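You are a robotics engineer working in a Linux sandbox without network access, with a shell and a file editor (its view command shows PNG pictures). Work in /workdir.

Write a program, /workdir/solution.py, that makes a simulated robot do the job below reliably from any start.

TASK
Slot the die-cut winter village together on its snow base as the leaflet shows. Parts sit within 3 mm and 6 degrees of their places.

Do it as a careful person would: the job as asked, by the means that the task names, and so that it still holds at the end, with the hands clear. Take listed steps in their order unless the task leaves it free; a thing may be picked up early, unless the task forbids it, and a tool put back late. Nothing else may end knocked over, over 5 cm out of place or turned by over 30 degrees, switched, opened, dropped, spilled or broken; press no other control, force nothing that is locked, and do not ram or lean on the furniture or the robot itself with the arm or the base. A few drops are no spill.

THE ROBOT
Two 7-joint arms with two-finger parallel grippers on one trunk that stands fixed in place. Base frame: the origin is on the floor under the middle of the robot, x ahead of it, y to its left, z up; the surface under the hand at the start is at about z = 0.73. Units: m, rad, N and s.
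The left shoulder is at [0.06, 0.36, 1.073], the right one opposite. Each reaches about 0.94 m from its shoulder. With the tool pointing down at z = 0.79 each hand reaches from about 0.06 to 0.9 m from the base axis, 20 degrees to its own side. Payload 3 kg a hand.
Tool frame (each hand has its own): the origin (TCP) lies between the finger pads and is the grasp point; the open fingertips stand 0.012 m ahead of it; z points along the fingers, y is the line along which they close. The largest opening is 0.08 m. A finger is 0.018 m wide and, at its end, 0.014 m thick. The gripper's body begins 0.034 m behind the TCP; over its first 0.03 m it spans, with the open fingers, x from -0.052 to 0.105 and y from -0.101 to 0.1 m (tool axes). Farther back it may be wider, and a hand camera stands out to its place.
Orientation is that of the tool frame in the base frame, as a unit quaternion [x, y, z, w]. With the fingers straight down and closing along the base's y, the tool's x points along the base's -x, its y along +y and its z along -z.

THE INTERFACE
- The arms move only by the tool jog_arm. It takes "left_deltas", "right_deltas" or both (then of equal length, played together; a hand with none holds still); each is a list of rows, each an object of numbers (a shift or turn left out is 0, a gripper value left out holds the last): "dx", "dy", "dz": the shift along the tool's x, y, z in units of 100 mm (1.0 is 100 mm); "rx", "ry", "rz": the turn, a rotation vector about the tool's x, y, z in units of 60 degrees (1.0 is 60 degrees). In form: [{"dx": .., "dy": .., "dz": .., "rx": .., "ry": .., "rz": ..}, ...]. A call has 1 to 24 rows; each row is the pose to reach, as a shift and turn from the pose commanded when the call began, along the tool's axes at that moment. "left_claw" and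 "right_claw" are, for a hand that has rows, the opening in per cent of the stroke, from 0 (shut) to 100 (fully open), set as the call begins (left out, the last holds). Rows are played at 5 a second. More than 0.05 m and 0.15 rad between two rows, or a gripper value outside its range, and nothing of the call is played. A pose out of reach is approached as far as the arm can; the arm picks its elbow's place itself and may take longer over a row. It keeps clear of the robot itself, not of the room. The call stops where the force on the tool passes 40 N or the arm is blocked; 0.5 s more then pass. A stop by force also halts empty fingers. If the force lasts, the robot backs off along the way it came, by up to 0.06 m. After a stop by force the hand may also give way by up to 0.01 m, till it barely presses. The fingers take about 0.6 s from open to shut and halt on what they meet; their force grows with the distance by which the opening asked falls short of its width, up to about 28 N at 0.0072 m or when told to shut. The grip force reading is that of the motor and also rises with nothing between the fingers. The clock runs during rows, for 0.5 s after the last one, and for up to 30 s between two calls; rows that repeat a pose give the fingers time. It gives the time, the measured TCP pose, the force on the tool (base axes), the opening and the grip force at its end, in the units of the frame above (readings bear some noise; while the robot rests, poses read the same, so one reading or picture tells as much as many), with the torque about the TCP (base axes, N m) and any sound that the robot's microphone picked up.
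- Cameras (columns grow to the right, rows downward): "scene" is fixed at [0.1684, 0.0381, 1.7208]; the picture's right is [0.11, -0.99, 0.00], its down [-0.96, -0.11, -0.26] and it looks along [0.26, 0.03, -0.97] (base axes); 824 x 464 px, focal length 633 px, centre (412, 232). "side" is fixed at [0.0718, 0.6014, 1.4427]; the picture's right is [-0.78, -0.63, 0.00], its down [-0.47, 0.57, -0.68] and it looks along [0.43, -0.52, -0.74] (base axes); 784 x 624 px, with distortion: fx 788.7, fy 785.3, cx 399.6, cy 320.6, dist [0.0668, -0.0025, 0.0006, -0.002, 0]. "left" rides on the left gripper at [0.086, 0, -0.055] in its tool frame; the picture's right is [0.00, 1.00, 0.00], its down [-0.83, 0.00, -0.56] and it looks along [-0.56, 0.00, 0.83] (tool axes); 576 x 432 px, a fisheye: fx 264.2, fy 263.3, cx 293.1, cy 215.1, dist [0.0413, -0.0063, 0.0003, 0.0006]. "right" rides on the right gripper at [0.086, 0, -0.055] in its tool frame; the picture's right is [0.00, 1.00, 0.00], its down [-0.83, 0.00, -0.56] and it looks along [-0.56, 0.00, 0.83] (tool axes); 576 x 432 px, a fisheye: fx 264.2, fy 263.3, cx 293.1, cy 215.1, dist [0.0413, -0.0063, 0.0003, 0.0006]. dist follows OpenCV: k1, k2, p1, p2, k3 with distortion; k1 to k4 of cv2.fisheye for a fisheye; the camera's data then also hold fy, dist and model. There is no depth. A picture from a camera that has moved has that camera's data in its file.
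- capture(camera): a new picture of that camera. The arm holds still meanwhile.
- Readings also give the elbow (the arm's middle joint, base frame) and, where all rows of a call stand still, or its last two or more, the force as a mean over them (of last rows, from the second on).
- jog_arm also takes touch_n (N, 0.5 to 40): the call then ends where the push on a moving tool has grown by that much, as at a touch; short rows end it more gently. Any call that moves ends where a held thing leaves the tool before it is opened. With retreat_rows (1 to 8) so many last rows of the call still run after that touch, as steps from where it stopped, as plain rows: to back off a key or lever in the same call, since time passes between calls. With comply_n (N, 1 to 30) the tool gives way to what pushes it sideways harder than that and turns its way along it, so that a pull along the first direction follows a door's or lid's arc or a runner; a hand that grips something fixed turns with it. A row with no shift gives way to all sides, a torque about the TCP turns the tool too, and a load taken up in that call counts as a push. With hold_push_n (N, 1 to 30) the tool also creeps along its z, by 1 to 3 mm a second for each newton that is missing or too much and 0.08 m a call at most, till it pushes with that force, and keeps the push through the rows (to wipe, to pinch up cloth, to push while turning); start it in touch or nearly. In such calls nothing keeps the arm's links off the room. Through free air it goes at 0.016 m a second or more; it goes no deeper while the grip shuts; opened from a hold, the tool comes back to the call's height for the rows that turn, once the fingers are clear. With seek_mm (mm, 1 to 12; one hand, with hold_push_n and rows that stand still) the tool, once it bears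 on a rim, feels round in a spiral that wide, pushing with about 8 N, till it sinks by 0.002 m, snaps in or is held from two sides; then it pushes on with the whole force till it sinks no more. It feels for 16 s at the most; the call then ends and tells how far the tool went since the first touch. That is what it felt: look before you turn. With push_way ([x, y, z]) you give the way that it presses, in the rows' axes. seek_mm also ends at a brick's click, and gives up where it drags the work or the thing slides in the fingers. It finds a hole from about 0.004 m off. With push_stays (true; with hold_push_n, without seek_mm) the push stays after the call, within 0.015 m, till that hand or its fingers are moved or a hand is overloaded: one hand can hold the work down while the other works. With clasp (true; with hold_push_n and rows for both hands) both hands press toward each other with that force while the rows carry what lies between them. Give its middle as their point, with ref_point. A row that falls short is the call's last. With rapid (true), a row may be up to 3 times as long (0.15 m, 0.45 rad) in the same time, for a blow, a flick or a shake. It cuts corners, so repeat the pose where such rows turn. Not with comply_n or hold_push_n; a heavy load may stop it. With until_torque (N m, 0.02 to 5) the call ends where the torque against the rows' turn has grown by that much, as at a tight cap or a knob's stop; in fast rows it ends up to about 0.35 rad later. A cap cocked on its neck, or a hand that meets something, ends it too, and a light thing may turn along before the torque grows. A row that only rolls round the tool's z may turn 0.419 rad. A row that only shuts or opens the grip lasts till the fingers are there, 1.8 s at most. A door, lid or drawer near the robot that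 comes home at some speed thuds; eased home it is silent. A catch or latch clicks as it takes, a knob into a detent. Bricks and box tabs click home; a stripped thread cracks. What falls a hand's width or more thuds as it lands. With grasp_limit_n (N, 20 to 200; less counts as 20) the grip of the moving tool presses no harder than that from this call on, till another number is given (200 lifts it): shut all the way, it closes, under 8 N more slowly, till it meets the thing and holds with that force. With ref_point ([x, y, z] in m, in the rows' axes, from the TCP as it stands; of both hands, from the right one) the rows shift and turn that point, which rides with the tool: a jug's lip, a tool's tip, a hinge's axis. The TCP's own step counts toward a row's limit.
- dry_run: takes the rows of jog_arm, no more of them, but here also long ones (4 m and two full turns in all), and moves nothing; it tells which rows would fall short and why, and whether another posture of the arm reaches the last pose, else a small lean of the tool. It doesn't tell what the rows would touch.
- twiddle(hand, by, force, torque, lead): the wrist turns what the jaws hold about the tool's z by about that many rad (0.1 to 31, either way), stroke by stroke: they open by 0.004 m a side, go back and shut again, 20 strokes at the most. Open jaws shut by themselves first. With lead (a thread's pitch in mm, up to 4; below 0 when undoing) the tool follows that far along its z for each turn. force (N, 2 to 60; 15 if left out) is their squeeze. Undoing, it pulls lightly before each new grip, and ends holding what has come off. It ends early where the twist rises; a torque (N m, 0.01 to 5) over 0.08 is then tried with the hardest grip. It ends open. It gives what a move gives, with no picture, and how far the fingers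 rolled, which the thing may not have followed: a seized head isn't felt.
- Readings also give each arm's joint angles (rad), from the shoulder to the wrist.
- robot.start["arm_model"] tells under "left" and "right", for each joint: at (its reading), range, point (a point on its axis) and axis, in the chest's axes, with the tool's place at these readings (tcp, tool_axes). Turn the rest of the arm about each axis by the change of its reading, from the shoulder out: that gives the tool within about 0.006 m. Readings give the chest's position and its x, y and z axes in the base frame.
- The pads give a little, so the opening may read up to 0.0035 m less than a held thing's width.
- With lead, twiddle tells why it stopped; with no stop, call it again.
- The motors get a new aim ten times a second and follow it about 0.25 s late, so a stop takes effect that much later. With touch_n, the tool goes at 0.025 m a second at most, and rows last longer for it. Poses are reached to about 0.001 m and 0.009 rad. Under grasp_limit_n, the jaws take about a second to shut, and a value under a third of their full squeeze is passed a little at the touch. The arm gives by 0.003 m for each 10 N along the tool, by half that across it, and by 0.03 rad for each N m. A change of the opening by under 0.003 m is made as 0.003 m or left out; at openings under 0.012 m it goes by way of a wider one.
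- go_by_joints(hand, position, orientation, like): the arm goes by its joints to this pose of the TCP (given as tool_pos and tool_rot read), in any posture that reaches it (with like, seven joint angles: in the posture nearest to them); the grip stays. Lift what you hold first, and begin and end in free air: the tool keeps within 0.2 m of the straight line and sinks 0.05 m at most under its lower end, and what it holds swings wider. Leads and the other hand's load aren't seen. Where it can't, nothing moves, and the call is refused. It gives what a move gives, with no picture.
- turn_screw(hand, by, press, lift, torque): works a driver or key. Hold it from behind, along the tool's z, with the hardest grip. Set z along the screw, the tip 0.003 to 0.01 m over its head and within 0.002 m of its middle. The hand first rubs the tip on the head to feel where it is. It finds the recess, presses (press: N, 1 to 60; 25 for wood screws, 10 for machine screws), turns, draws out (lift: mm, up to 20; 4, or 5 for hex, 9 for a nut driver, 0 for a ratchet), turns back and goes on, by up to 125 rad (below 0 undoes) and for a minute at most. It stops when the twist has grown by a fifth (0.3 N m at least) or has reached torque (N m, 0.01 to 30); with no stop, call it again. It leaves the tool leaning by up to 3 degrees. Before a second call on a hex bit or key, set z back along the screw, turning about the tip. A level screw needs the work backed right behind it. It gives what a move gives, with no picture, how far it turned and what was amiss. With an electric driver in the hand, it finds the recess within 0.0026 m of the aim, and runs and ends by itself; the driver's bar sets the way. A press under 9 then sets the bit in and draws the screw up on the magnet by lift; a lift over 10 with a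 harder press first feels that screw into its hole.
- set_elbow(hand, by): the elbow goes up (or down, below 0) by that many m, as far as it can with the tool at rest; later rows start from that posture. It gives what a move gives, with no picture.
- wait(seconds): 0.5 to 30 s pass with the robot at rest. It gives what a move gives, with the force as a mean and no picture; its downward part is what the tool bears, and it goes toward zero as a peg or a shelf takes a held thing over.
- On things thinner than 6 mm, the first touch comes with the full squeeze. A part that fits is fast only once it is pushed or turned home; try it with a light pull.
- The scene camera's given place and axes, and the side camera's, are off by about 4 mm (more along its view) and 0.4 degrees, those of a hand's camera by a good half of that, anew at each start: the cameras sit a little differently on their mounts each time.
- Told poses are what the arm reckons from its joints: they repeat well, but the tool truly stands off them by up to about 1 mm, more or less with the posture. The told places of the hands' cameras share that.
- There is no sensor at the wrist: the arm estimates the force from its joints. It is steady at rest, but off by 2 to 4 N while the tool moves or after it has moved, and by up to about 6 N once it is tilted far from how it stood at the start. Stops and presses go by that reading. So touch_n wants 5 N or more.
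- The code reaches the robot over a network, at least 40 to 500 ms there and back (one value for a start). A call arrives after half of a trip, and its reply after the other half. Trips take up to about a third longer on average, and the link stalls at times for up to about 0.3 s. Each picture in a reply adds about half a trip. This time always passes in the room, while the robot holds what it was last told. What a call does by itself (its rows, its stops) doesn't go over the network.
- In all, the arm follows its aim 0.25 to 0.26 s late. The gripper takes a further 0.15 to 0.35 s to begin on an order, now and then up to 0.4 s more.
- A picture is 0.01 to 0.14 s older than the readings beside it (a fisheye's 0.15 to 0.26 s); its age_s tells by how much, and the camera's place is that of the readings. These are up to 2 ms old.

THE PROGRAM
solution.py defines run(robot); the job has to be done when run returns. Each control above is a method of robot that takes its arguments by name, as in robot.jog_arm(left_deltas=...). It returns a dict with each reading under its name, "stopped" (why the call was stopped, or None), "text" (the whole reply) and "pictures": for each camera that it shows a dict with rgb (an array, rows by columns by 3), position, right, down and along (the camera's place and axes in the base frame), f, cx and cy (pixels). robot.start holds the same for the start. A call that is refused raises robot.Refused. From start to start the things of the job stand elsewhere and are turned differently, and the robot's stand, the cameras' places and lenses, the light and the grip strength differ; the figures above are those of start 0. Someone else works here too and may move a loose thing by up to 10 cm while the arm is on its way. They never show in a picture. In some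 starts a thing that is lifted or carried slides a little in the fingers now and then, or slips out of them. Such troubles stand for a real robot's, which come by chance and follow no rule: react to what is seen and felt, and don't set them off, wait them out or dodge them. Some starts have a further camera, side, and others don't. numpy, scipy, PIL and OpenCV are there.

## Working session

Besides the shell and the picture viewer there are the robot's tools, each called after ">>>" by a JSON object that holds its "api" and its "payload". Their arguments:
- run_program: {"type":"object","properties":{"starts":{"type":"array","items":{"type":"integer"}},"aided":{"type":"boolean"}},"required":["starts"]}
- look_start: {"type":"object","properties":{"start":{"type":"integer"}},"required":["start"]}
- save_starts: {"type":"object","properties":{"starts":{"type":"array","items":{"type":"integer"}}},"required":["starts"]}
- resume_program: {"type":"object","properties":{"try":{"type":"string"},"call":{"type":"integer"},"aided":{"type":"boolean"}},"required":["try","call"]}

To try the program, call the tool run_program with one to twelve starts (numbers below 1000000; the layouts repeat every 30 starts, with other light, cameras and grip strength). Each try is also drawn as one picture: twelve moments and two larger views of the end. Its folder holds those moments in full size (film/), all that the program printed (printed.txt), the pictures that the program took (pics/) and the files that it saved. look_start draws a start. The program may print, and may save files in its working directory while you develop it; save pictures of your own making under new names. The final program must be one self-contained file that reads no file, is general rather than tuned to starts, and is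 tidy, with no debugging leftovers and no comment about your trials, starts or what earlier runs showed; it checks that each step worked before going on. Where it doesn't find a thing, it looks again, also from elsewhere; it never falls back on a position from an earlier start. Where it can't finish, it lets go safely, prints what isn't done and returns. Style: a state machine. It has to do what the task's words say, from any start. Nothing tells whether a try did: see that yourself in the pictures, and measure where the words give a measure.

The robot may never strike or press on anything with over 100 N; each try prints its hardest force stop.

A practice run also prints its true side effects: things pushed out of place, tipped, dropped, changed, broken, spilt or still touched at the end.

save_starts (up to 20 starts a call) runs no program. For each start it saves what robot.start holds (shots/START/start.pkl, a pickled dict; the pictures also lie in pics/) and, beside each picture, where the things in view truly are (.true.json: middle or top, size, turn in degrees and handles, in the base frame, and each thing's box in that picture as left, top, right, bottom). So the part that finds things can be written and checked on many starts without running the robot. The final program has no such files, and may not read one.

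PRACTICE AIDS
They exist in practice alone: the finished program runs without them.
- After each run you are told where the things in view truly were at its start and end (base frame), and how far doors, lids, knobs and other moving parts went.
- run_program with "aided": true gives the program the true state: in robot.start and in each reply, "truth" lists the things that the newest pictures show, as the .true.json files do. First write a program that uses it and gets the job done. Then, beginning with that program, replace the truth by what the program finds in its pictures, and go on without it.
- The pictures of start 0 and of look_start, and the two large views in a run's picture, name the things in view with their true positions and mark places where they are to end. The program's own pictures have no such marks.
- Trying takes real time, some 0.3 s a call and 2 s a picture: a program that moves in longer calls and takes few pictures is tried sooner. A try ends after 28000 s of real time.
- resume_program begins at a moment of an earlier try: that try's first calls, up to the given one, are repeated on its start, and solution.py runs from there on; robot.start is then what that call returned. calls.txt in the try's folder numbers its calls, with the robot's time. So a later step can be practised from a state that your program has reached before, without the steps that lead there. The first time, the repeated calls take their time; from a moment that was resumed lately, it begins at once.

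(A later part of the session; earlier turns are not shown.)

```bash
cd /workdir; ls; wc -l src/*.py; cat build.sh; cat src/a_head.py src/b_kit.py
```

```text
an_slip.py
build.sh
bundle.py
cal007.pkl
calfit.py
core.py
exp_head.py
fit_004_start0.pkl
fit_004_start3.pkl
lib.py
off.py
pics
rep.py
roofs.pkl
runs
shots
solution.py
src
start0
t_cal.py
t_ik.py
t_parts.py
t_post.py
t_r2.py
t_r3.py
t_r4.py
t_reach.py
t_roof.py
t_roof0.py
t_roof1.py
t_roof2.py
t_roofs30.py
t_scene.py
t_sweep.py
t_tex.py
t_wall.py
tex.pkl
util_montage.py
v
x_post.py
x_star.py
   71 src/a_head.py
  146 src/b_kit.py
   68 src/c_picture.py
  114 src/d_base.py
  133 src/e_pieces.py
   93 src/f_roofs.py
  140 src/g_arm.py
  433 src/h_job.py
   62 src/z_dev.py
 1260 total
#!/bin/bash
cd /workdir; cat src/[a-y]_*.py > core.py
if [ "$1" = final ]; then cp core.py solution.py; else cat core.py src/z_dev.py > solution.py; fi
"""Slots the die-cut winter village together on its snow base, in the leaflet's order."""
import itertools
import math
from dataclasses import dataclass, field
from enum import Enum, auto
from functools import lru_cache
from operator import itemgetter

import cv2
import numpy as np
from scipy.ndimage import gaussian_filter1d, maximum_filter
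from scipy.optimize import least_squares
from scipy.spatial.transform import Rotation

MM = 0.001
UP = np.array([0.0, 0.0, 1.0])
LEVEL, ANY = (2, 3, 4), (0, 1, 2, 3, 4, 5)      # freedoms of a pose, see Pose.changed
first = itemgetter(0)


def turn(axis, degrees):
    return Rotation.from_euler(axis, degrees, degrees=True).as_matrix()


def rotation(vector):
    return Rotation.from_rotvec(vector).as_matrix()


def rotvec(matrix):
    return Rotation.from_matrix(matrix).as_rotvec()


class Pose:
    """A rigid placement: position p and rotation matrix R."""

    def __init__(self, p=(0, 0, 0), R=np.eye(3)):
        self.p = np.array(p, float)
        self.R = np.array(R, float)

    def __matmul__(self, other):
        return Pose(self.p + self.R @ other.p, self.R @ other.R)

    def __call__(self, points):
        return np.asarray(points) @ self.R.T + self.p

    def inverse(self):
        return Pose(-self.R.T @ self.p, self.R.T)

    def shifted(self, by):
        return Pose(self.p + by, self.R)

    def raised(self, by):
        return Pose(self.p + UP * by, self.R)

    def at_height(self, z):
        return Pose([self.p[0], self.p[1], z], self.R)

    def changed(self, free, amounts, lever):
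        """Turned about (0 to 2) and shifted along (3 to 5) the listed own axes, by millimetres at the lever's end."""
        change = np.zeros(6)
        change[list(free)] = amounts
        return self @ Pose(change[3:] * MM, rotation(change[:3] / lever))

    @property
    def yaw(self):
        return math.degrees(math.atan2(self.R[1, 0], self.R[0, 0]))


def flat_pose(x, y, z, yaw):
    return Pose([x, y, z], turn('z', yaw))


# ---------------------------------------------------------------- the kit, in millimetres
# The base's frame has x toward the backdrop, y to the left and its origin on the middle of its top.
# A piece's frame has x across the board, y along it and its origin on the middle of its standing edge.

BASE_SIZE = (130, 280)
SQUARE = 36.2
COTTAGES = {'red': (4, 48), 'blue': (4, -48)}
BOARD = 3.0
TAB_DEPTH = 8.5
RACK_DROP = 2.2     # from the base's top down to a rack's top
MAT_DROP = 10.3     # from the base's top down to the mat

MAT, SNOW, NEUTRAL = (120, 140, 140), (235, 235, 240), (160, 160, 145)
RED, BLUE, GREEN, TEAL = (175, 45, 40), (45, 105, 175), (28, 85, 40), (35, 140, 125)
WHITE, GLASS, DOOR, GOLD = (210, 215, 215), (200, 175, 80), (65, 48, 30), (195, 165, 40)
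NIGHT, MOON, HAT, BRICK = (54, 44, 108), (220, 218, 165), (22, 24, 28), (130, 62, 48)


def on_base(point):
    """Whether a point in the base's frame lies over the base or its corner blocks."""
    return bool((np.abs(point[:2]) < (np.array(BASE_SIZE) / 2 + 20) * MM).all())


def box(half, bottom, top, at=0.0):
    return [(at - half, bottom), (at + half, bottom), (at + half, top), (at - half, top)]


def oval(half, height, middle):
    t = np.linspace(0, 2 * np.pi, 48, endpoint=False)
    return np.stack([half * np.cos(t), middle + height * np.sin(t)], 1)


def mirrored(right_half):
    return [*right_half, *[(-u, h) for u, h in right_half[::-1]]]


def wave(half, middle, swing, period, phase=1):
    u = np.linspace(-half, half, 101)
    return np.stack([u, middle + phase * swing * np.cos(2 * np.pi * u / period)], 1)


def garland(middle, swing, period):
    line = wave(22, middle, swing, period)
    return np.concatenate([line + (0, 1.2), line[::-1] - (0, 1.2)]), WHITE


def window(at, half, bottom, top):
    return [(box(half, bottom, top, at), WHITE), (box(half - 1, bottom + 1, top - 1, at), GLASS)]


@dataclass(eq=False)
class Kind:
    """A kind of piece: its outline, its ground colour and the shapes printed on both its faces."""
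    name: str
    outline: list
    colour: tuple
    print: list
    sunk: float = 0.0       # how far its standing edge lies under the top of its rack
    half: float = field(init=False)
    height: float = field(init=False)

    def __post_init__(self):
        self.half, self.height = np.max(self.outline, 0)


def gable(name, colour):
    doors = [(box(7, 0, 21.4), WHITE), (box(5.6, 0, 19.3), DOOR)]
    windows = window(0, 5, 30.4, 41.6) + window(15.5, 4.2, 10.4, 22.8) + window(-15.5, 4.2, 10.4, 22.8)
    return Kind(name, mirrored([(24, 0), (24, 34), (0, 56)]), colour, doors + windows)


def side(name, colour):
    windows = window(9.6, 5.6, 9.6, 23.8) + window(-9.6, 5.6, 9.6, 23.8)
    return Kind(name, box(20.5, 0, 32), colour, windows)


FIR_TIERS = [(22, 0), (12, 20), (17.5, 20), (7.5, 40), (13, 40)]
BACKDROP = Kind('backdrop', [(75, 0), *oval(75, 46, 46)[:25], (-75, 0)], NIGHT,
                [(oval(10.1, 10.1, 73.7), MOON), ([*wave(75, 20.7, 6.5, 87), (75, 0), (-75, 0)], WHITE)])
SNOWMAN = Kind('snowman', mirrored([(8, 0), (12, 5), (13, 11), (12, 17), (6.5, 22.5), (9, 28), (9, 33), (7, 37.5),
                                    (9, 38), (9, 39.5), (6, 39.5), (6, 47.5)]), WHITE,
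               [(box(9, 37.7, 48), HAT), (box(7, 21.2, 24.4), RED), (box(1, 32, 33.6, 3), HAT),
                (box(1, 32, 33.6, -3), HAT), *[(box(0.8, h - 0.8, h + 0.8), HAT) for h in (6.6, 11.6, 16.6)]])
SIDES = {'red': side('red side', RED), 'blue': side('blue side', BLUE)}
GABLES = {'red': gable('red gable', RED), 'blue': gable('blue gable', BLUE)}
FORKED = Kind('forked fir half', mirrored([*FIR_TIERS, (5.5, 56), (3, 56), (1.6, 53), (1.6, 29)]), GREEN,
              [garland(2.8, 0.7, 7.3), garland(22.8, 0.7, 7.6), garland(42.4, 0.7, 11.3)])
STARRED = Kind('starred fir half', mirrored([(1.6, 29), (1.6, 0), *FIR_TIERS, (2.7, 65.3), (5.7, 71), (0, 78)]), TEAL,
               [garland(2.5, 1, 8.5), garland(22.1, 1, 8.5), garland(42.1, 1, 8.3), (box(6, 65.3, 78), GOLD)],
               sunk=TAB_DEPTH)
ROOF = Kind('roof', box(29, 0, 41.5), WHITE, [])
BOARDS = (BACKDROP, SNOWMAN, *SIDES.values(), *GABLES.values(), FORKED, STARRED)

ROOF_SPAN, RIDGE, CHIMNEY = 29.2, 27.7, 8.0
ROOF_SEAT = 30.0    # height of a seated roof's eaves over the base


@dataclass(eq=False)
class Place:
    """Where a piece belongs on the base, and how the hand holds it so as to clear what stands there by then."""
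    kind: Kind
    x: float
    y: float
    grip: float                 # the TCP's height on the piece
    slots: tuple = ()           # offset along the piece and length of each slot that takes a tab
    crosswise: bool = False
    z: float = 0.0
    aside: float = 0.0          # the TCP's offset along the piece, toward the hand's camera
    lean: float = 0.0           # the hand's lean in degrees, away from the base's middle
    detour: float = 0.0         # offset in x while the piece sinks past its neighbours' ends
    opening: float = 12.0       # of the fingers, to let go

    @property
    def pose(self):
        return flat_pose(self.x * MM, self.y * MM, self.z * MM, 90 if self.crosswise else 0)

    @property
    def entry(self):
        """The height over its seat at which the piece, coming down, is first beside another one or over its slot."""
        return FORKED.height if self.kind is STARRED else 24 if self.kind is ROOF else 34 if self.detour else 12

    @property
    def guided(self):
        """The height over its seat below which the piece is surely in its slot."""
        return 28 if self.kind is STARRED else 0 if self.kind is ROOF else TAB_DEPTH - 0.9

    def __str__(self):
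        return f'{self.kind.name} at ({self.x:g}, {self.y:g})'


WALL_SLOT = ((0, 24.4),)
FIRS = ((26, 112), (26, -112), (-34, 108))
PLACES = [
    Place(BACKDROP, 53, 0, 86, ((45, 20.4), (-45, 20.4))),
    Place(SNOWMAN, -38, -106, 45, ((0, 13.4),)),
    *[Place(SIDES[colour], x, y + math.copysign(22.5, y * out), 30, WALL_SLOT, crosswise=True, aside=9)
      for colour, (x, y) in COTTAGES.items() for out in (1, -1)],
    *[Place(GABLES[colour], x + 22.5, y, 59, WALL_SLOT, lean=20, detour=2, opening=7)
      for colour, (x, y) in COTTAGES.items()],
    *[Place(GABLES[colour], x - 22.5, y, 58, WALL_SLOT, lean=9, detour=-2) for colour, (x, y) in COTTAGES.items()],
    *[Place(ROOF, x, y, 42.5, crosswise=True, z=ROOF_SEAT) for x, y in COTTAGES.values()],
    *[Place(FORKED, x, y, 52, ((0, 18.5),)) for x, y in FIRS],
    *[Place(STARRED, x, y, 72, crosswise=True) for x, y in FIRS],
]
```

```bash
cd /workdir; cat src/c_picture.py src/d_base.py
```

```text
# ---------------------------------------------------------------- pictures

def opponent(rgb):
    """Brightness and two colour axes in which a colour cast or a shadow is only an offset."""
    r, g, b = np.moveaxis(np.log(np.asarray(rgb, np.float32) + 25), -1, 0)
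    return np.stack([(r + g + b) / 3, r - g, b - (r + g) / 2], -1)


class Picture:
    """A camera picture with its lens model and its place in the robot's frame."""

    def __init__(self, data, mount=Pose()):
        axes = np.array([data['right'], data['down'], data['along']], float).T
        u, _, vt = np.linalg.svd(axes)
        self.told = Pose(data['position'], u @ vt)
        self.pose = self.told @ mount
        self.focal = np.array([data['f'], data.get('fy', data['f'])])
        self.centre = np.array([data['cx'], data['cy']])
        self.dist = np.array(data.get('dist', np.zeros(5)), float)
        self.fisheye = data.get('model') == 'fisheye'
        self.rgb = np.asarray(data['rgb'], np.float32)
        self.colour = opponent(self.rgb)
        self.smooth = cv2.GaussianBlur(self.colour, (0, 0), 1.2)

    def project(self, points, pose=None):
        pose = pose or self.pose
        x, y, z = np.moveaxis((np.asarray(points) - pose.p) @ pose.R, -1, 0)
        k = self.dist
        if self.fisheye:
            r = np.hypot(x, y) + 1e-9
            t = np.minimum(np.arctan2(r, z), 1.5)
            t2 = t * t
            gain = t * (1 + t2 * (k[0] + t2 * (k[1] + t2 * (k[2] + t2 * k[3])))) / r
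            a, b = x * gain, y * gain
        else:
            x, y = x / np.maximum(z, 1e-3), y / np.maximum(z, 1e-3)
            r2 = np.minimum(x * x + y * y, 1.5)
            gain = 1 + r2 * (k[0] + r2 * (k[1] + r2 * k[4]))
            a = x * gain + 2 * k[2] * x * y + k[3] * (r2 + 2 * x * x)
            b = y * gain + 2 * k[3] * x * y + k[2] * (r2 + 2 * y * y)
        return np.stack([a, b], -1) * self.focal + self.centre

    def shows(self, uv):
        """Whether pixels lie inside the frame and the lens's image circle."""
        rows, columns = self.rgb.shape[:2]
        inside = (uv[..., 0] > 2) & (uv[..., 0] < columns - 3) & (uv[..., 1] > 2) & (uv[..., 1] < rows - 3)
        if self.fisheye:
            inside &= np.linalg.norm((uv - self.centre) / self.focal, axis=-1) < 1.08
        return inside

    @staticmethod
    def sample(image, uv):
        """Bilinear values of an image at any array of pixels."""
        flat = np.asarray(uv, np.float32).reshape(-1, 2)
        count = len(flat)
        grid = np.zeros((-(-count // 512) * 512, 2), np.float32)
        grid[:count] = flat
        values = cv2.remap(image, grid.reshape(-1, 512, 2), None, cv2.INTER_LINEAR, borderMode=cv2.BORDER_REPLICATE)
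        return values.reshape(len(grid), -1)[:count].reshape(uv.shape[:-1] + image.shape[2:])

    def plan_view(self, origin, xs, ys, blur=0.0):
        """The colours on a level grid about a pose, as an array [x, y, channel], and where they are seen."""
        grid = np.stack(np.meshgrid(xs, ys, [0.0], indexing='ij'), -1)[:, :, 0]
        uv = self.project(origin(grid))
        image = cv2.GaussianBlur(self.colour, (0, 0), blur) if blur else self.colour
        return self.sample(image, uv), self.shows(uv)


# ---------------------------------------------------------------- finding the base

def search_base(picture, height):
    """The best match of the base's print anywhere in front of the robot: (score, pose)."""
    step = 2 * MM
    drawing = np.full((75, 150, 3), MAT, np.float32)
    drawing[5:70, 5:145] = SNOW
    for (x, y), colour in zip(COTTAGES.values(), (RED, BLUE)):
        i, j = round(37.5 + x / 2), round(75 + y / 2)
        drawing[i - 9:i + 9, j - 9:j + 9] = colour
    template = cv2.GaussianBlur(opponent(drawing), (0, 0), 1)
    xs, ys = np.arange(-0.36, 0.36, step), np.arange(-0.5, 0.5, step)
    best = (-1.0, None)
    for yaw in range(-20, 21, 4):
        origin = flat_pose(0.55, 0, height, yaw)
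        view, seen = picture.plan_view(origin, xs, ys)
        if seen.sum() < template.size / 3:
            continue
        view[~seen] = view[seen].mean(0)
        view += np.random.default_rng(0).normal(0, 0.01, view.shape).astype(np.float32)
        _, score, _, (j, i) = cv2.minMaxLoc(cv2.matchTemplate(view, template, cv2.TM_CCOEFF_NORMED))
        if score > best[0]:
            best = (score, origin @ Pose([xs[i] + 37 * step, ys[j] + 74.5 * step, 0]))
    return best


def base_edges(filled=()):
    """The edges of the base, its squares and its open slots, as `match_edges` takes them."""
    boxes = [(p.x + at, p.y, length, 3.15, 1, 2) if p.crosswise else (p.x, p.y + at, 3.15, length, 1, 2)
             for p in PLACES if p not in filled for at, length in p.slots]
    boxes += [(x, y, SQUARE, SQUARE, 1, 2) for x, y in COTTAGES.values()]
    boxes += [(0, 0, *BASE_SIZE, -1, 24)]
    edges = []
    for x, y, depth, width, sign, corner in boxes:
        for normal, reach, length in (((1, 0), depth, width), ((-1, 0), depth, width),
                                      ((0, 1), width, depth), ((0, -1), width, depth)):
            normal = np.array([*normal, 0.0])
            edges += edge([x, y, 0] + normal * reach / 2, np.cross(UP, normal) * length / 2, normal * sign, corner)
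    return np.array(edges)


def edge(middle, half, white, corner, pitch=2.2):
    """Samples of a straight edge short of its corners: each a point, the edge's way and the way to its white side."""
    length = np.linalg.norm(half)
    reach = max(length - corner, 0)
    return [np.array([middle + half / length * along, half / length, white / np.linalg.norm(white)]) * MM
            for along in np.linspace(-reach, reach, int(2 * reach / pitch) + 1)]


@dataclass
class EdgeMatch:
    """Model points with the pixels at which a picture shows their edges."""
    points: np.ndarray
    pixels: np.ndarray
    normals: np.ndarray

    def errors(self, picture, pose, camera=None):
        return ((picture.project(pose(self.points), camera) - self.pixels) * self.normals).sum(1)


def match_edges(picture, pose, edges, reach):
    """Finds the strongest rise in whiteness within `reach` pixels of each sample of an edge."""
    points, ways, whites = edges.transpose(1, 0, 2)
    uv = picture.project(pose(points))
    along = picture.project(pose(points + ways)) - uv
    across = np.stack([along[:, 1], -along[:, 0]], 1) / (np.linalg.norm(along, axis=1, keepdims=True) + 1e-9)
    per_mm = ((picture.project(pose(points + whites)) - uv) * across).sum(1)
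    across *= np.sign(per_mm)[:, None]
    steps = np.arange(-reach - 2, reach + 2.01, 0.25)
    white = picture.rgb.min(2)
    profile = picture.sample(white, uv[:, None] + across[:, None] * steps[:, None])
    rise = gaussian_filter1d(profile, 2.5, axis=1, order=1) * 4
    k = rise[:, 8:-8].argmax(1) + 8
    before, peak, after = (rise[np.arange(len(k)), k + d] for d in (-1, 0, 1))
    offset = steps[k] + 0.125 * (before - after) / np.minimum(before - 2 * peak + after, -1e-6)
    good = ((peak > 0.06 * profile.max(1) + 1) & (peak >= before) & (peak >= after)
            & (np.abs(per_mm) > 0.4) & picture.shows(uv))
    return EdgeMatch(points[good], (uv + across * offset[:, None])[good], across[good])


def fit_edges(views, pose, free, reaches):
    """Fits a thing to pairs of a picture and the edges in its view: (pose, the edges found in each picture)."""
    for reach in reaches:
        matches = [match_edges(picture, pose, edges, reach) for picture, edges in views]

        def errors(x):
            moved = pose.changed(free, x[1:], 100)
            return [match.errors(picture, moved) + x[0] for (picture, _), match in zip(views, matches)]

        fit = least_squares(lambda x: np.concatenate([*errors(x), x[:1], x[1:] * 0.02]), np.zeros(len(free) + 1),
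                            loss='cauchy', f_scale=reach / 6)
        inliers = [np.abs(error) < 0.7 for error in errors(fit.x)]
        pose = pose.changed(free, fit.x[1:], 100)
    return pose, [EdgeMatch(m.points[keep], m.pixels[keep], m.normals[keep]) for m, keep in zip(matches, inliers)]


def calibrate(views, base, top):
    """The camera's offset from its told place, and the base, from views at several turns of the hand.

    Turning the hand shows all but the camera's height, which follows from the base's felt height `top`.
    """
    def unpack(x):
        return Pose(x[3:6] * MM, rotation(x[:3] * MM)), base @ Pose(x[9:12] * MM, rotation(x[6:9] * MM))

    def errors(x):
        mount, pose = unpack(x)
        misfit = [match.errors(picture, pose, picture.told @ mount) + x[12] for picture, match in views]
        return np.concatenate(misfit + [x[:6] * 0.02, [(pose.p[2] - top) / MM * 3] * 10])

    start = least_squares(errors, np.zeros(13))
    fit = least_squares(errors, start.x, loss='cauchy', f_scale=0.4)
    return (*unpack(fit.x), float(np.median(np.abs(fit.fun))))
```

```bash
cd /workdir; cat src/e_pieces.py src/f_roofs.py
```

```text
# ---------------------------------------------------------------- finding the pieces

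@lru_cache(maxsize=None)
def template(kind, step):
    """A piece's face on a grid [along, up]: the two axes, the colours and each colour channel's weight.

    A band round the outline counts with its hue only, since the brightness of what lies behind is unknown.
    A white piece has no such band, and the little colour that it has counts for more.
    """
    fine, band = 4, 3
    reach = math.ceil((kind.half + band) / step) * step
    us, hs = np.arange(-reach, reach + step / 2, step), np.arange(1, kind.height + band, step)
    size = (int(2 * reach * fine) + 1, int((kind.height + band) * fine) + 1)

    def fill(image, polygon, colour):
        corners = (np.array(polygon, float) + (reach, 0))[:, ::-1] * fine * 16
        return cv2.fillPoly(image, [np.round(corners).astype(np.int32)], colour, shift=4)

    inside = fill(np.zeros(size, np.uint8), kind.outline, 1)
    drawing = np.full((*size, 3), kind.colour, np.float32)
    for polygon, colour in kind.print:
        fill(drawing, polygon, colour)
    drawing[inside == 0] = NEUTRAL
    colours = opponent(cv2.GaussianBlur(drawing, (0, 0), fine * max(0.6, 0.55 * step)))
    core = cv2.distanceTransform(inside, cv2.DIST_L2, 3) > fine * 0.8
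    near = cv2.distanceTransform(1 - inside, cv2.DIST_L2, 3) < fine * band
    channels = [0.12 * core, 2 * core, 0.3 * core] if kind.colour == WHITE else [core, near, near]
    weights = np.stack(channels, -1).astype(np.float32)
    at = np.ix_(np.round((us + reach) * fine).astype(int), np.round(hs * fine).astype(int))
    return us, hs, colours[at], weights[at]


def standardised(colours, weights):
    """Weighted colours less their mean, scaled to length one: the dot product of two is their correlation."""
    axes = tuple(range(colours.ndim - 1))
    mean = (colours * weights).sum(axes) / (weights.sum(axes) + 1e-9)
    values = (colours - mean) * np.sqrt(weights)
    return values / (np.linalg.norm(values) + 1e-9)


def search_racks(picture, base, kinds):
    """Pieces that stand upright and parallel to the base's long side: a list of (score, kind, pose)."""
    step = 2
    rack = base.raised(-RACK_DROP * MM)
    eye = rack.inverse()(picture.pose.p)
    xs = np.arange(-0.26, 0.18, 1.5 * MM)
    xs = xs[np.abs(xs - eye[0]) > 0.22 * eye[2]]
    ys = eye[1] + np.arange(-0.26, 0.26, step * MM)
    levels = [picture.plan_view(rack.raised(h * MM), xs, ys, blur=0.8) for h in range(1, 96, step)]
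    volume = np.stack([view for view, _ in levels], 2)
    seen = np.stack([shown for _, shown in levels], 2)
    found = []
    for kind in kinds:
        _, _, colours, weights = template(kind, step)
        skip = round(kind.sunk / step)
        colours, weights = colours[:, skip:], weights[:, skip:]
        width, rows = weights.shape[:2]
        count = len(ys) - width + 1
        part = volume[:, :, :rows]

        def correlate(values, kernel):
            products = values.reshape(len(xs) * len(ys), -1) @ kernel.reshape(width, -1).T
            products = products.reshape(len(xs), len(ys), width)
            return sum(products[:, k:k + count, k] for k in range(width))

        spread = correlate(part * part, weights)
        for channel in range(3):
            spread -= correlate(part[..., channel], weights[..., channel]) ** 2 / weights[..., channel].sum()
        score = correlate(part, standardised(colours, weights) * np.sqrt(weights))
        score /= np.sqrt(np.maximum(spread, 0) + 0.004 * weights.sum())
        shown = seen[:, :, :rows].all(2)
        score *= shown[:, :count] & shown[:, width - 1:]
        for i, j in np.argwhere((score > 0.45) & (score == maximum_filter(score, (15, 15)))):
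            across = xs[i] + np.sign(xs[i] - eye[0]) * BOARD / 2 * MM
            found.append((float(score[i, j]), kind, rack @ Pose([across, ys[j + width // 2], -kind.sunk * MM])))
    return found


def bounds(kind, pose):
    """A box round a piece: its pose and two corners."""
    depth = ROOF_SPAN + 2 if kind is ROOF else BOARD / 2 + 0.5
    top = RIDGE if kind is ROOF else kind.height
    return pose, (-depth, -kind.half - 1, 0), (depth, kind.half + 1, top + 1)


def hidden(points, eye, boxes):
    """Which points cannot be seen from `eye` because one of the boxes stands in the way."""
    blocked = np.zeros(len(points), bool)
    for pose, low, high in boxes:
        start = pose.inverse()(eye) / MM
        ray = pose.inverse()(points) / MM - start + 1e-9
        a, b = (low - start) / ray, (high - start) / ray
        enter, leave = np.minimum(a, b).max(1), np.maximum(a, b).min(1)
        blocked |= (enter < leave) & (enter < 1) & (leave > 0)
    return blocked


def fit_piece(picture, kind, pose, free, boxes=(), above=0.0):
    """Aligns a piece's print with a picture: (score, pose, share of the face that is in view)."""
    def moved(pose, x):
        return pose.changed(free, x, max(kind.half, kind.height))

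    score, share = 0.0, 0.0
    for step in (2, 1):
        us, hs, colours, weights = template(kind, step)
        facing = np.sign(pose.inverse()(picture.pose.p)[0])
        points = np.stack(np.meshgrid([facing * BOARD / 2], us, hs, indexing='ij'), -1).reshape(-1, 3) * MM
        colours, weights = colours.reshape(-1, 3), weights.reshape(-1, 3)
        wanted = (weights[:, 1] > 0) & (points[:, 2] > above * MM)
        use = wanted & picture.shows(picture.project(pose(points))) & ~hidden(pose(points), picture.pose.p, boxes)
        share = use.sum() / wanted.sum()
        if share < 0.15:
            return 0.0, pose, share
        points, weights = points[use], weights[use]
        goal = standardised(colours[use], weights).ravel()
        image = picture.smooth if step > 1 else picture.colour

        def look(pose):
            return standardised(picture.sample(image, picture.project(pose(points))), weights).ravel()

        for _ in range(12):
            now = look(pose)
            slopes = np.stack([(look(moved(pose, d)) - look(moved(pose, -d))) / (0.6 * step)
                               for d in np.eye(len(free)) * 0.3 * step], 1)
            normal = slopes.T @ slopes + 1e-5 * np.eye(len(free))
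            x = np.linalg.solve(normal, slopes.T @ (goal / max(now @ goal, 0.5) - now))
            pose = moved(pose, x / max(1, np.abs(x).max() / step))
            if np.abs(x).max() < 0.02:
                break
        score = float(look(pose) @ goal)
    return score, pose, share


def roof_scores(picture, pose):
    """How a roof at `pose` compares with a picture: the match of its outline and of its chimney, and its tint."""
    def corners(half_x, half_y, *heights):
        return [(x, y, z) for x in (-half_x, half_x) for y in (-half_y, half_y) for z in heights]

    panels = [[(x, y, z) for x, z in ((span, 1), (0, RIDGE)) for y in (-ROOF.half, ROOF.half)]
              for span in (-ROOF_SPAN, ROOF_SPAN)]
    chimney = corners(BOARD / 2 - 0.2, CHIMNEY - 0.2, RIDGE, ROOF.height)
    shapes = [picture.project(pose(np.array(shape) * MM)) for shape in (*panels, chimney)]
    low = np.maximum(np.floor(np.concatenate(shapes).min(0)) - 6, 0).astype(int)
    high = np.minimum(np.ceil(np.concatenate(shapes).max(0)) + 6, picture.rgb.shape[1::-1]).astype(int)
    if (high - low).min() < 16 or not picture.shows(shapes[2]).all():
        return 0.0, 0.0, 1.0

    def cover(*outlines, fine=4):
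        mask = np.zeros(((high - low) * fine)[::-1], np.uint8)
        for outline in outlines:
            pixels = np.round(((outline - low + 0.5) * fine - 0.5) * 16).astype(np.int32)
            cv2.fillConvexPoly(mask, cv2.convexHull(pixels), 255, shift=4)
        return cv2.resize(mask, tuple(map(int, high - low)), interpolation=cv2.INTER_AREA) / np.float32(255)

    def blurred(image, width):
        return cv2.GaussianBlur(image, (0, 0), width)

    roof, brick = cover(*shapes), cover(shapes[2])
    drawing = MAT + roof[..., None] * np.subtract(WHITE, MAT) + brick[..., None] * np.subtract(BRICK, WHITE)
    drawn = blurred(opponent(blurred(drawing, 0.9)), 1.2)
    seen = picture.smooth[low[1]:high[1], low[0]:high[0]]
    shown = picture.shows(np.stack(np.meshgrid(np.arange(low[0], high[0]), np.arange(low[1], high[1])), -1))
    around, inside = np.minimum(blurred(roof, 2.5) * 8, 1), blurred(roof, 1) ** 4
    beside = np.minimum(blurred(brick, 4) * 30, 1) * inside
    supports = (np.stack([around, 6 * inside, 3 * inside], -1), beside[..., None] * (0.1, 6, 2))
    outline, hue = (float((standardised(drawn, weights) * standardised(seen, weights)).sum())
                    for weights in (support * shown[..., None] for support in supports))
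    tint = math.sqrt((inside * ((seen - drawn)[..., 1:] ** 2).sum(2)).sum() / (inside.sum() + 1e-9))
    return outline, hue, tint


def roof_edges(picture, pose, panels):
    """The chimney's outline as a picture shows it and, if wanted, the rim of the roof's panels."""
    middle = UP * (RIDGE + ROOF.height) / 2
    halves = np.diag([BOARD / 2, CHIMNEY, (ROOF.height - RIDGE) / 2])
    eye = pose.inverse()(picture.pose.p) / MM - middle
    edges = []
    for k, one, other in itertools.product(range(3), (-1, 1), (-1, 1)):
        a, b = halves[k - 1] * one, halves[k - 2] * other
        if ((eye - a) @ a > 0) != ((eye - b) @ b > 0):
            edges += edge(middle + a + b, halves[k], a / np.linalg.norm(a) + b / np.linalg.norm(b), 1, pitch=0.8)
    for x in (-ROOF_SPAN, ROOF_SPAN) if panels else ():
        eave, slope, ridge = np.array([x, 0, 1]), np.array([-x, 0, RIDGE - 1]), np.array([0, ROOF.half, 0])
        edges += edge(eave, ridge, slope, 2)
        edges += edge(eave + slope / 2 + ridge, slope / 2, -ridge, 2) + edge(eave + slope / 2 - ridge, slope / 2, ridge, 2)
    return np.array(edges)


def fit_roof(pictures, pose, seated=False):
    """Aligns a roof with pictures: (score, pose). On the white base only its chimney stands out."""
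    for reaches in ((6, 4), (3, 2)):
        views = [(picture, roof_edges(picture, pose, not seated)) for picture in pictures]
        pose, _ = fit_edges(views, pose, LEVEL if seated else ANY, reaches)
    outline, hue, tint = roof_scores(pictures[-1], pose)
    return (hue if seated else (outline + hue) / 2) - tint, pose


def search_roofs(picture, base, near=None):
    """Roofs that stand on the mat or tilt over its edge, found by their chimneys: a list of (score, kind, pose)."""
    step, middle = 1.5 * MM, (RIDGE + ROOF.height) / 2 * MM
    level = base.raised(middle - MAT_DROP * MM)
    xs, ys = np.arange(-0.42, 0.11, step), np.arange(-0.55, 0.55, step)
    view, seen = picture.plan_view(level, xs, ys)
    view = cv2.GaussianBlur(view, (0, 0), 1.5) - cv2.GaussianBlur(view, (0, 0), 6)
    reddish = np.minimum(view[..., 1] * 1.5, -view[..., 0]) * seen
    peaks = np.argwhere((reddish > 0.06) & (reddish == maximum_filter(reddish, 15)))
    spots = [level([xs[i], ys[j], 0]) for i, j in sorted(peaks, key=lambda peak: -reddish[tuple(peak)])]
    spots = [spot for spot in spots if not on_base(base.inverse()(spot))
             and (near is None or np.linalg.norm((spot - near)[:2]) < 0.04)]
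    tilts = [(np.eye(3), 0), (turn('y', -14), 7), (turn('x', -14), 7), (turn('x', 14), 7)]
    found = []
    for spot in spots[:20]:
        ray = (spot - picture.pose.p) / (picture.pose.p[2] - spot[2])
        guesses = []
        for tilt, sunk in tilts:
            poses = [Pose(spot + ray * sunk * MM, base.R @ tilt @ turn('z', yaw)) @ Pose(-UP * middle)
                     for yaw in range(0, 180, 15)]
            guesses.append(max(((sum(roof_scores(picture, pose)[:2]), pose) for pose in poses), key=first))
            if guesses[0][0] < 0.7:
                break
        fits = [fit_roof([picture], pose) for score, pose in sorted(guesses, key=first)[-2:] if score > 0.9]
        fits = [(score, ROOF, pose) for score, pose in fits if -0.035 < pose.p[2] - base.p[2] < 0.003]
        found += sorted(fits, key=first)[-1:]
    return found
```

```bash
cd /workdir; cat src/g_arm.py
```

```text
# ---------------------------------------------------------------- the arms

DOWN = turn('y', 180)
FINGERTIP = 12 * MM
STROKE, LOOSE = 80.0, 7.0      # openings: the widest, and one that only just frees a board
EYE = np.array([0.086, 0.0, -0.055])
WRIST, WRIST_OFFSET, FOLDED = 0.207, 0.088, 0.222     # wrist over the TCP, off its axis, and nearest to the shoulder
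TOUCH = 8.0


class Trouble(Exception):
    """A move was refused or ran into something that it should not have met."""


class Arm:
    """One arm with its gripper and hand camera. It keeps its own estimate of the base, as its camera sees it."""

    def __init__(self, robot, name):
        self.robot, self.name = robot, name
        self.side = 1 if name == 'left' else -1
        model, chest = robot.start['arm_model'][name], np.array(robot.start['chest position'])
        self.model_angles, self.limits = np.array(model['at']), np.array(model['range'])
        self.pivots, self.axes = np.array(model['point']) + chest, np.array(model['axis'])
        self.model_tool = Pose(np.array(model['tcp']) + chest, np.array(model['tool_axes']).T)
        self.mount = Pose()
        self.base = None
        self.read(robot.start)
        self.aim = self.pose

    def read(self, reply):
        self.pose = Pose(reply[f'{self.name}_tool_pos'], Rotation.from_quat(reply[f'{self.name}_tool_rot']).as_matrix())
        self.width = reply[f'{self.name}_width'] / MM
        self.stopped = reply['stopped']
        self.fell_short = 'out of reach' in reply['text']

    def distance(self, point):
        """The level distance of a point from the shoulder."""
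        return float(np.linalg.norm((point - self.pivots[0])[:2]))

    def reachable(self, pose):
        """The pose, moved away from the shoulder where the elbow could not fold far enough for it."""
        x, y, z = pose([0, 0, -WRIST]) - self.pivots[0]
        least = WRIST_OFFSET + math.sqrt(max(FOLDED ** 2 - z ** 2, 0))
        return pose.shifted(np.array([x, y, 0]) * max(least / math.hypot(x, y) - 1, 0))

    def posture(self, goal):
        """Joint angles for a pose of the tool with the arm in an upright plane, which keeps the elbow off the walls."""
        def errors(angles):
            chain = Pose()
            for pivot, spin in zip(self.pivots, rotation(self.axes * (angles - self.model_angles)[:, None])):
                chain = chain @ Pose(pivot - spin @ pivot, spin)
            tool = chain @ self.model_tool
            return np.concatenate([(tool.p - goal.p) * 10, rotvec(tool.R.T @ goal.R) * 3, angles[2:3]])

        heading = math.atan2(*(goal.p - self.pivots[0])[1::-1])
        roll = math.radians(Pose(R=goal.R @ DOWN).yaw)
        low, high = self.limits.T
        seed = np.clip([-self.side * heading, 0, 0, 2.2, 0, 0.9, self.side * (roll - heading)], low + 0.1, high - 0.1)
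        return least_squares(errors, seed, bounds=(low, high), max_nfev=40).x

    def swing(self, goal):
        """Goes to a pose high in free air by the joints, which also puts the elbow back in its place."""
        goal = self.reachable(goal)
        try:
            self.read(self.robot.go_by_joints(hand=self.name, position=goal.p.tolist(),
                                              orientation=Rotation.from_matrix(goal.R).as_quat().tolist(),
                                              like=self.posture(goal).tolist()))
        except self.robot.Refused:
            self.move(goal)
            return
        self.aim = self.pose if self.stopped else goal
        if self.stopped:
            raise Trouble(self.stopped)

    def play(self, poses, opening=None, **options):
        """Plays poses as rows; returns whether all of them were played."""
        if opening is not None:
            options[f'{self.name}_claw'] = 100 * opening / STROKE
        for row in range(0, len(poses), 24):
            steps = [self.aim.inverse() @ pose for pose in poses[row:row + 24]]
            rows = [dict(zip(('dx', 'dy', 'dz', 'rx', 'ry', 'rz'),
                             map(float, [*step.p * 10, *rotvec(step.R) * 3 / math.pi]))) for step in steps]
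            try:
                self.read(self.robot.jog_arm(**{f'{self.name}_deltas': rows}, **options))
            except self.robot.Refused as refusal:
                raise Trouble(str(refusal)) from refusal
            if self.stopped or self.fell_short:
                self.aim = self.pose
                return False
            self.aim = self.aim @ steps[-1]
        return True

    def path(self, goals, pace):
        poses, start = [], self.aim
        for goal in goals:
            spin = rotvec(start.R.T @ goal.R)
            count = math.ceil(max(np.linalg.norm(goal.p - start.p) / pace, np.linalg.norm(spin) / 0.13, 1))
            poses += [Pose(start.p + (goal.p - start.p) * k / count, start.R @ rotation(spin * k / count))
                      for k in range(1, count + 1)]
            start = goal
        return poses

    def move(self, *goals, pace=0.03, opening=None):
        """Goes in straight lines through free air."""
        poses = [self.reachable(pose) for pose in self.path(goals, pace)]
        self.play(poses + poses[-1:], opening)
        if self.stopped or np.linalg.norm(self.pose.p - poses[-1].p) > 6 * MM:
            raise Trouble(self.stopped or f'the {self.name} hand fell short of its goal')

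    def feel(self, *goals, pace=2 * MM):
        """Creeps along straight lines; returns whether the tool met something on the way."""
        self.play(self.path(goals, pace), touch_n=TOUCH)
        return bool(self.stopped)

    def wiggle(self, middle):
        """Circles in a small spiral round a pose."""
        turns = zip(np.linspace(0.6, 1.8, 16) * MM, np.arange(16) * math.pi / 4)
        self.play([middle.shifted([r * math.cos(t), r * math.sin(t), 0]) for r, t in turns] + [middle])

    def grip(self, opening):
        self.play([self.aim] * 5, opening)

    def rise_to(self, z):
        if self.aim.p[2] < z:
            self.move(self.aim.at_height(z))

    @property
    def holding(self):
        return 1.2 < self.width < BOARD + 1.5

    def look(self):
        return Picture(self.robot.capture(camera=self.name)['pictures'][self.name], self.mount)

    def boxes(self):
        """Boxes round the two fingers and the gripper's body."""
        inner, outer = self.width / 2 - 2, self.width / 2 + 27
        return [(self.pose, (-12, inner, -40), (12, outer, 14)), (self.pose, (-12, -outer, -40), (12, -inner, 14)),
                (self.pose, (-60, -105, -120), (34, 105, -31))]
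```

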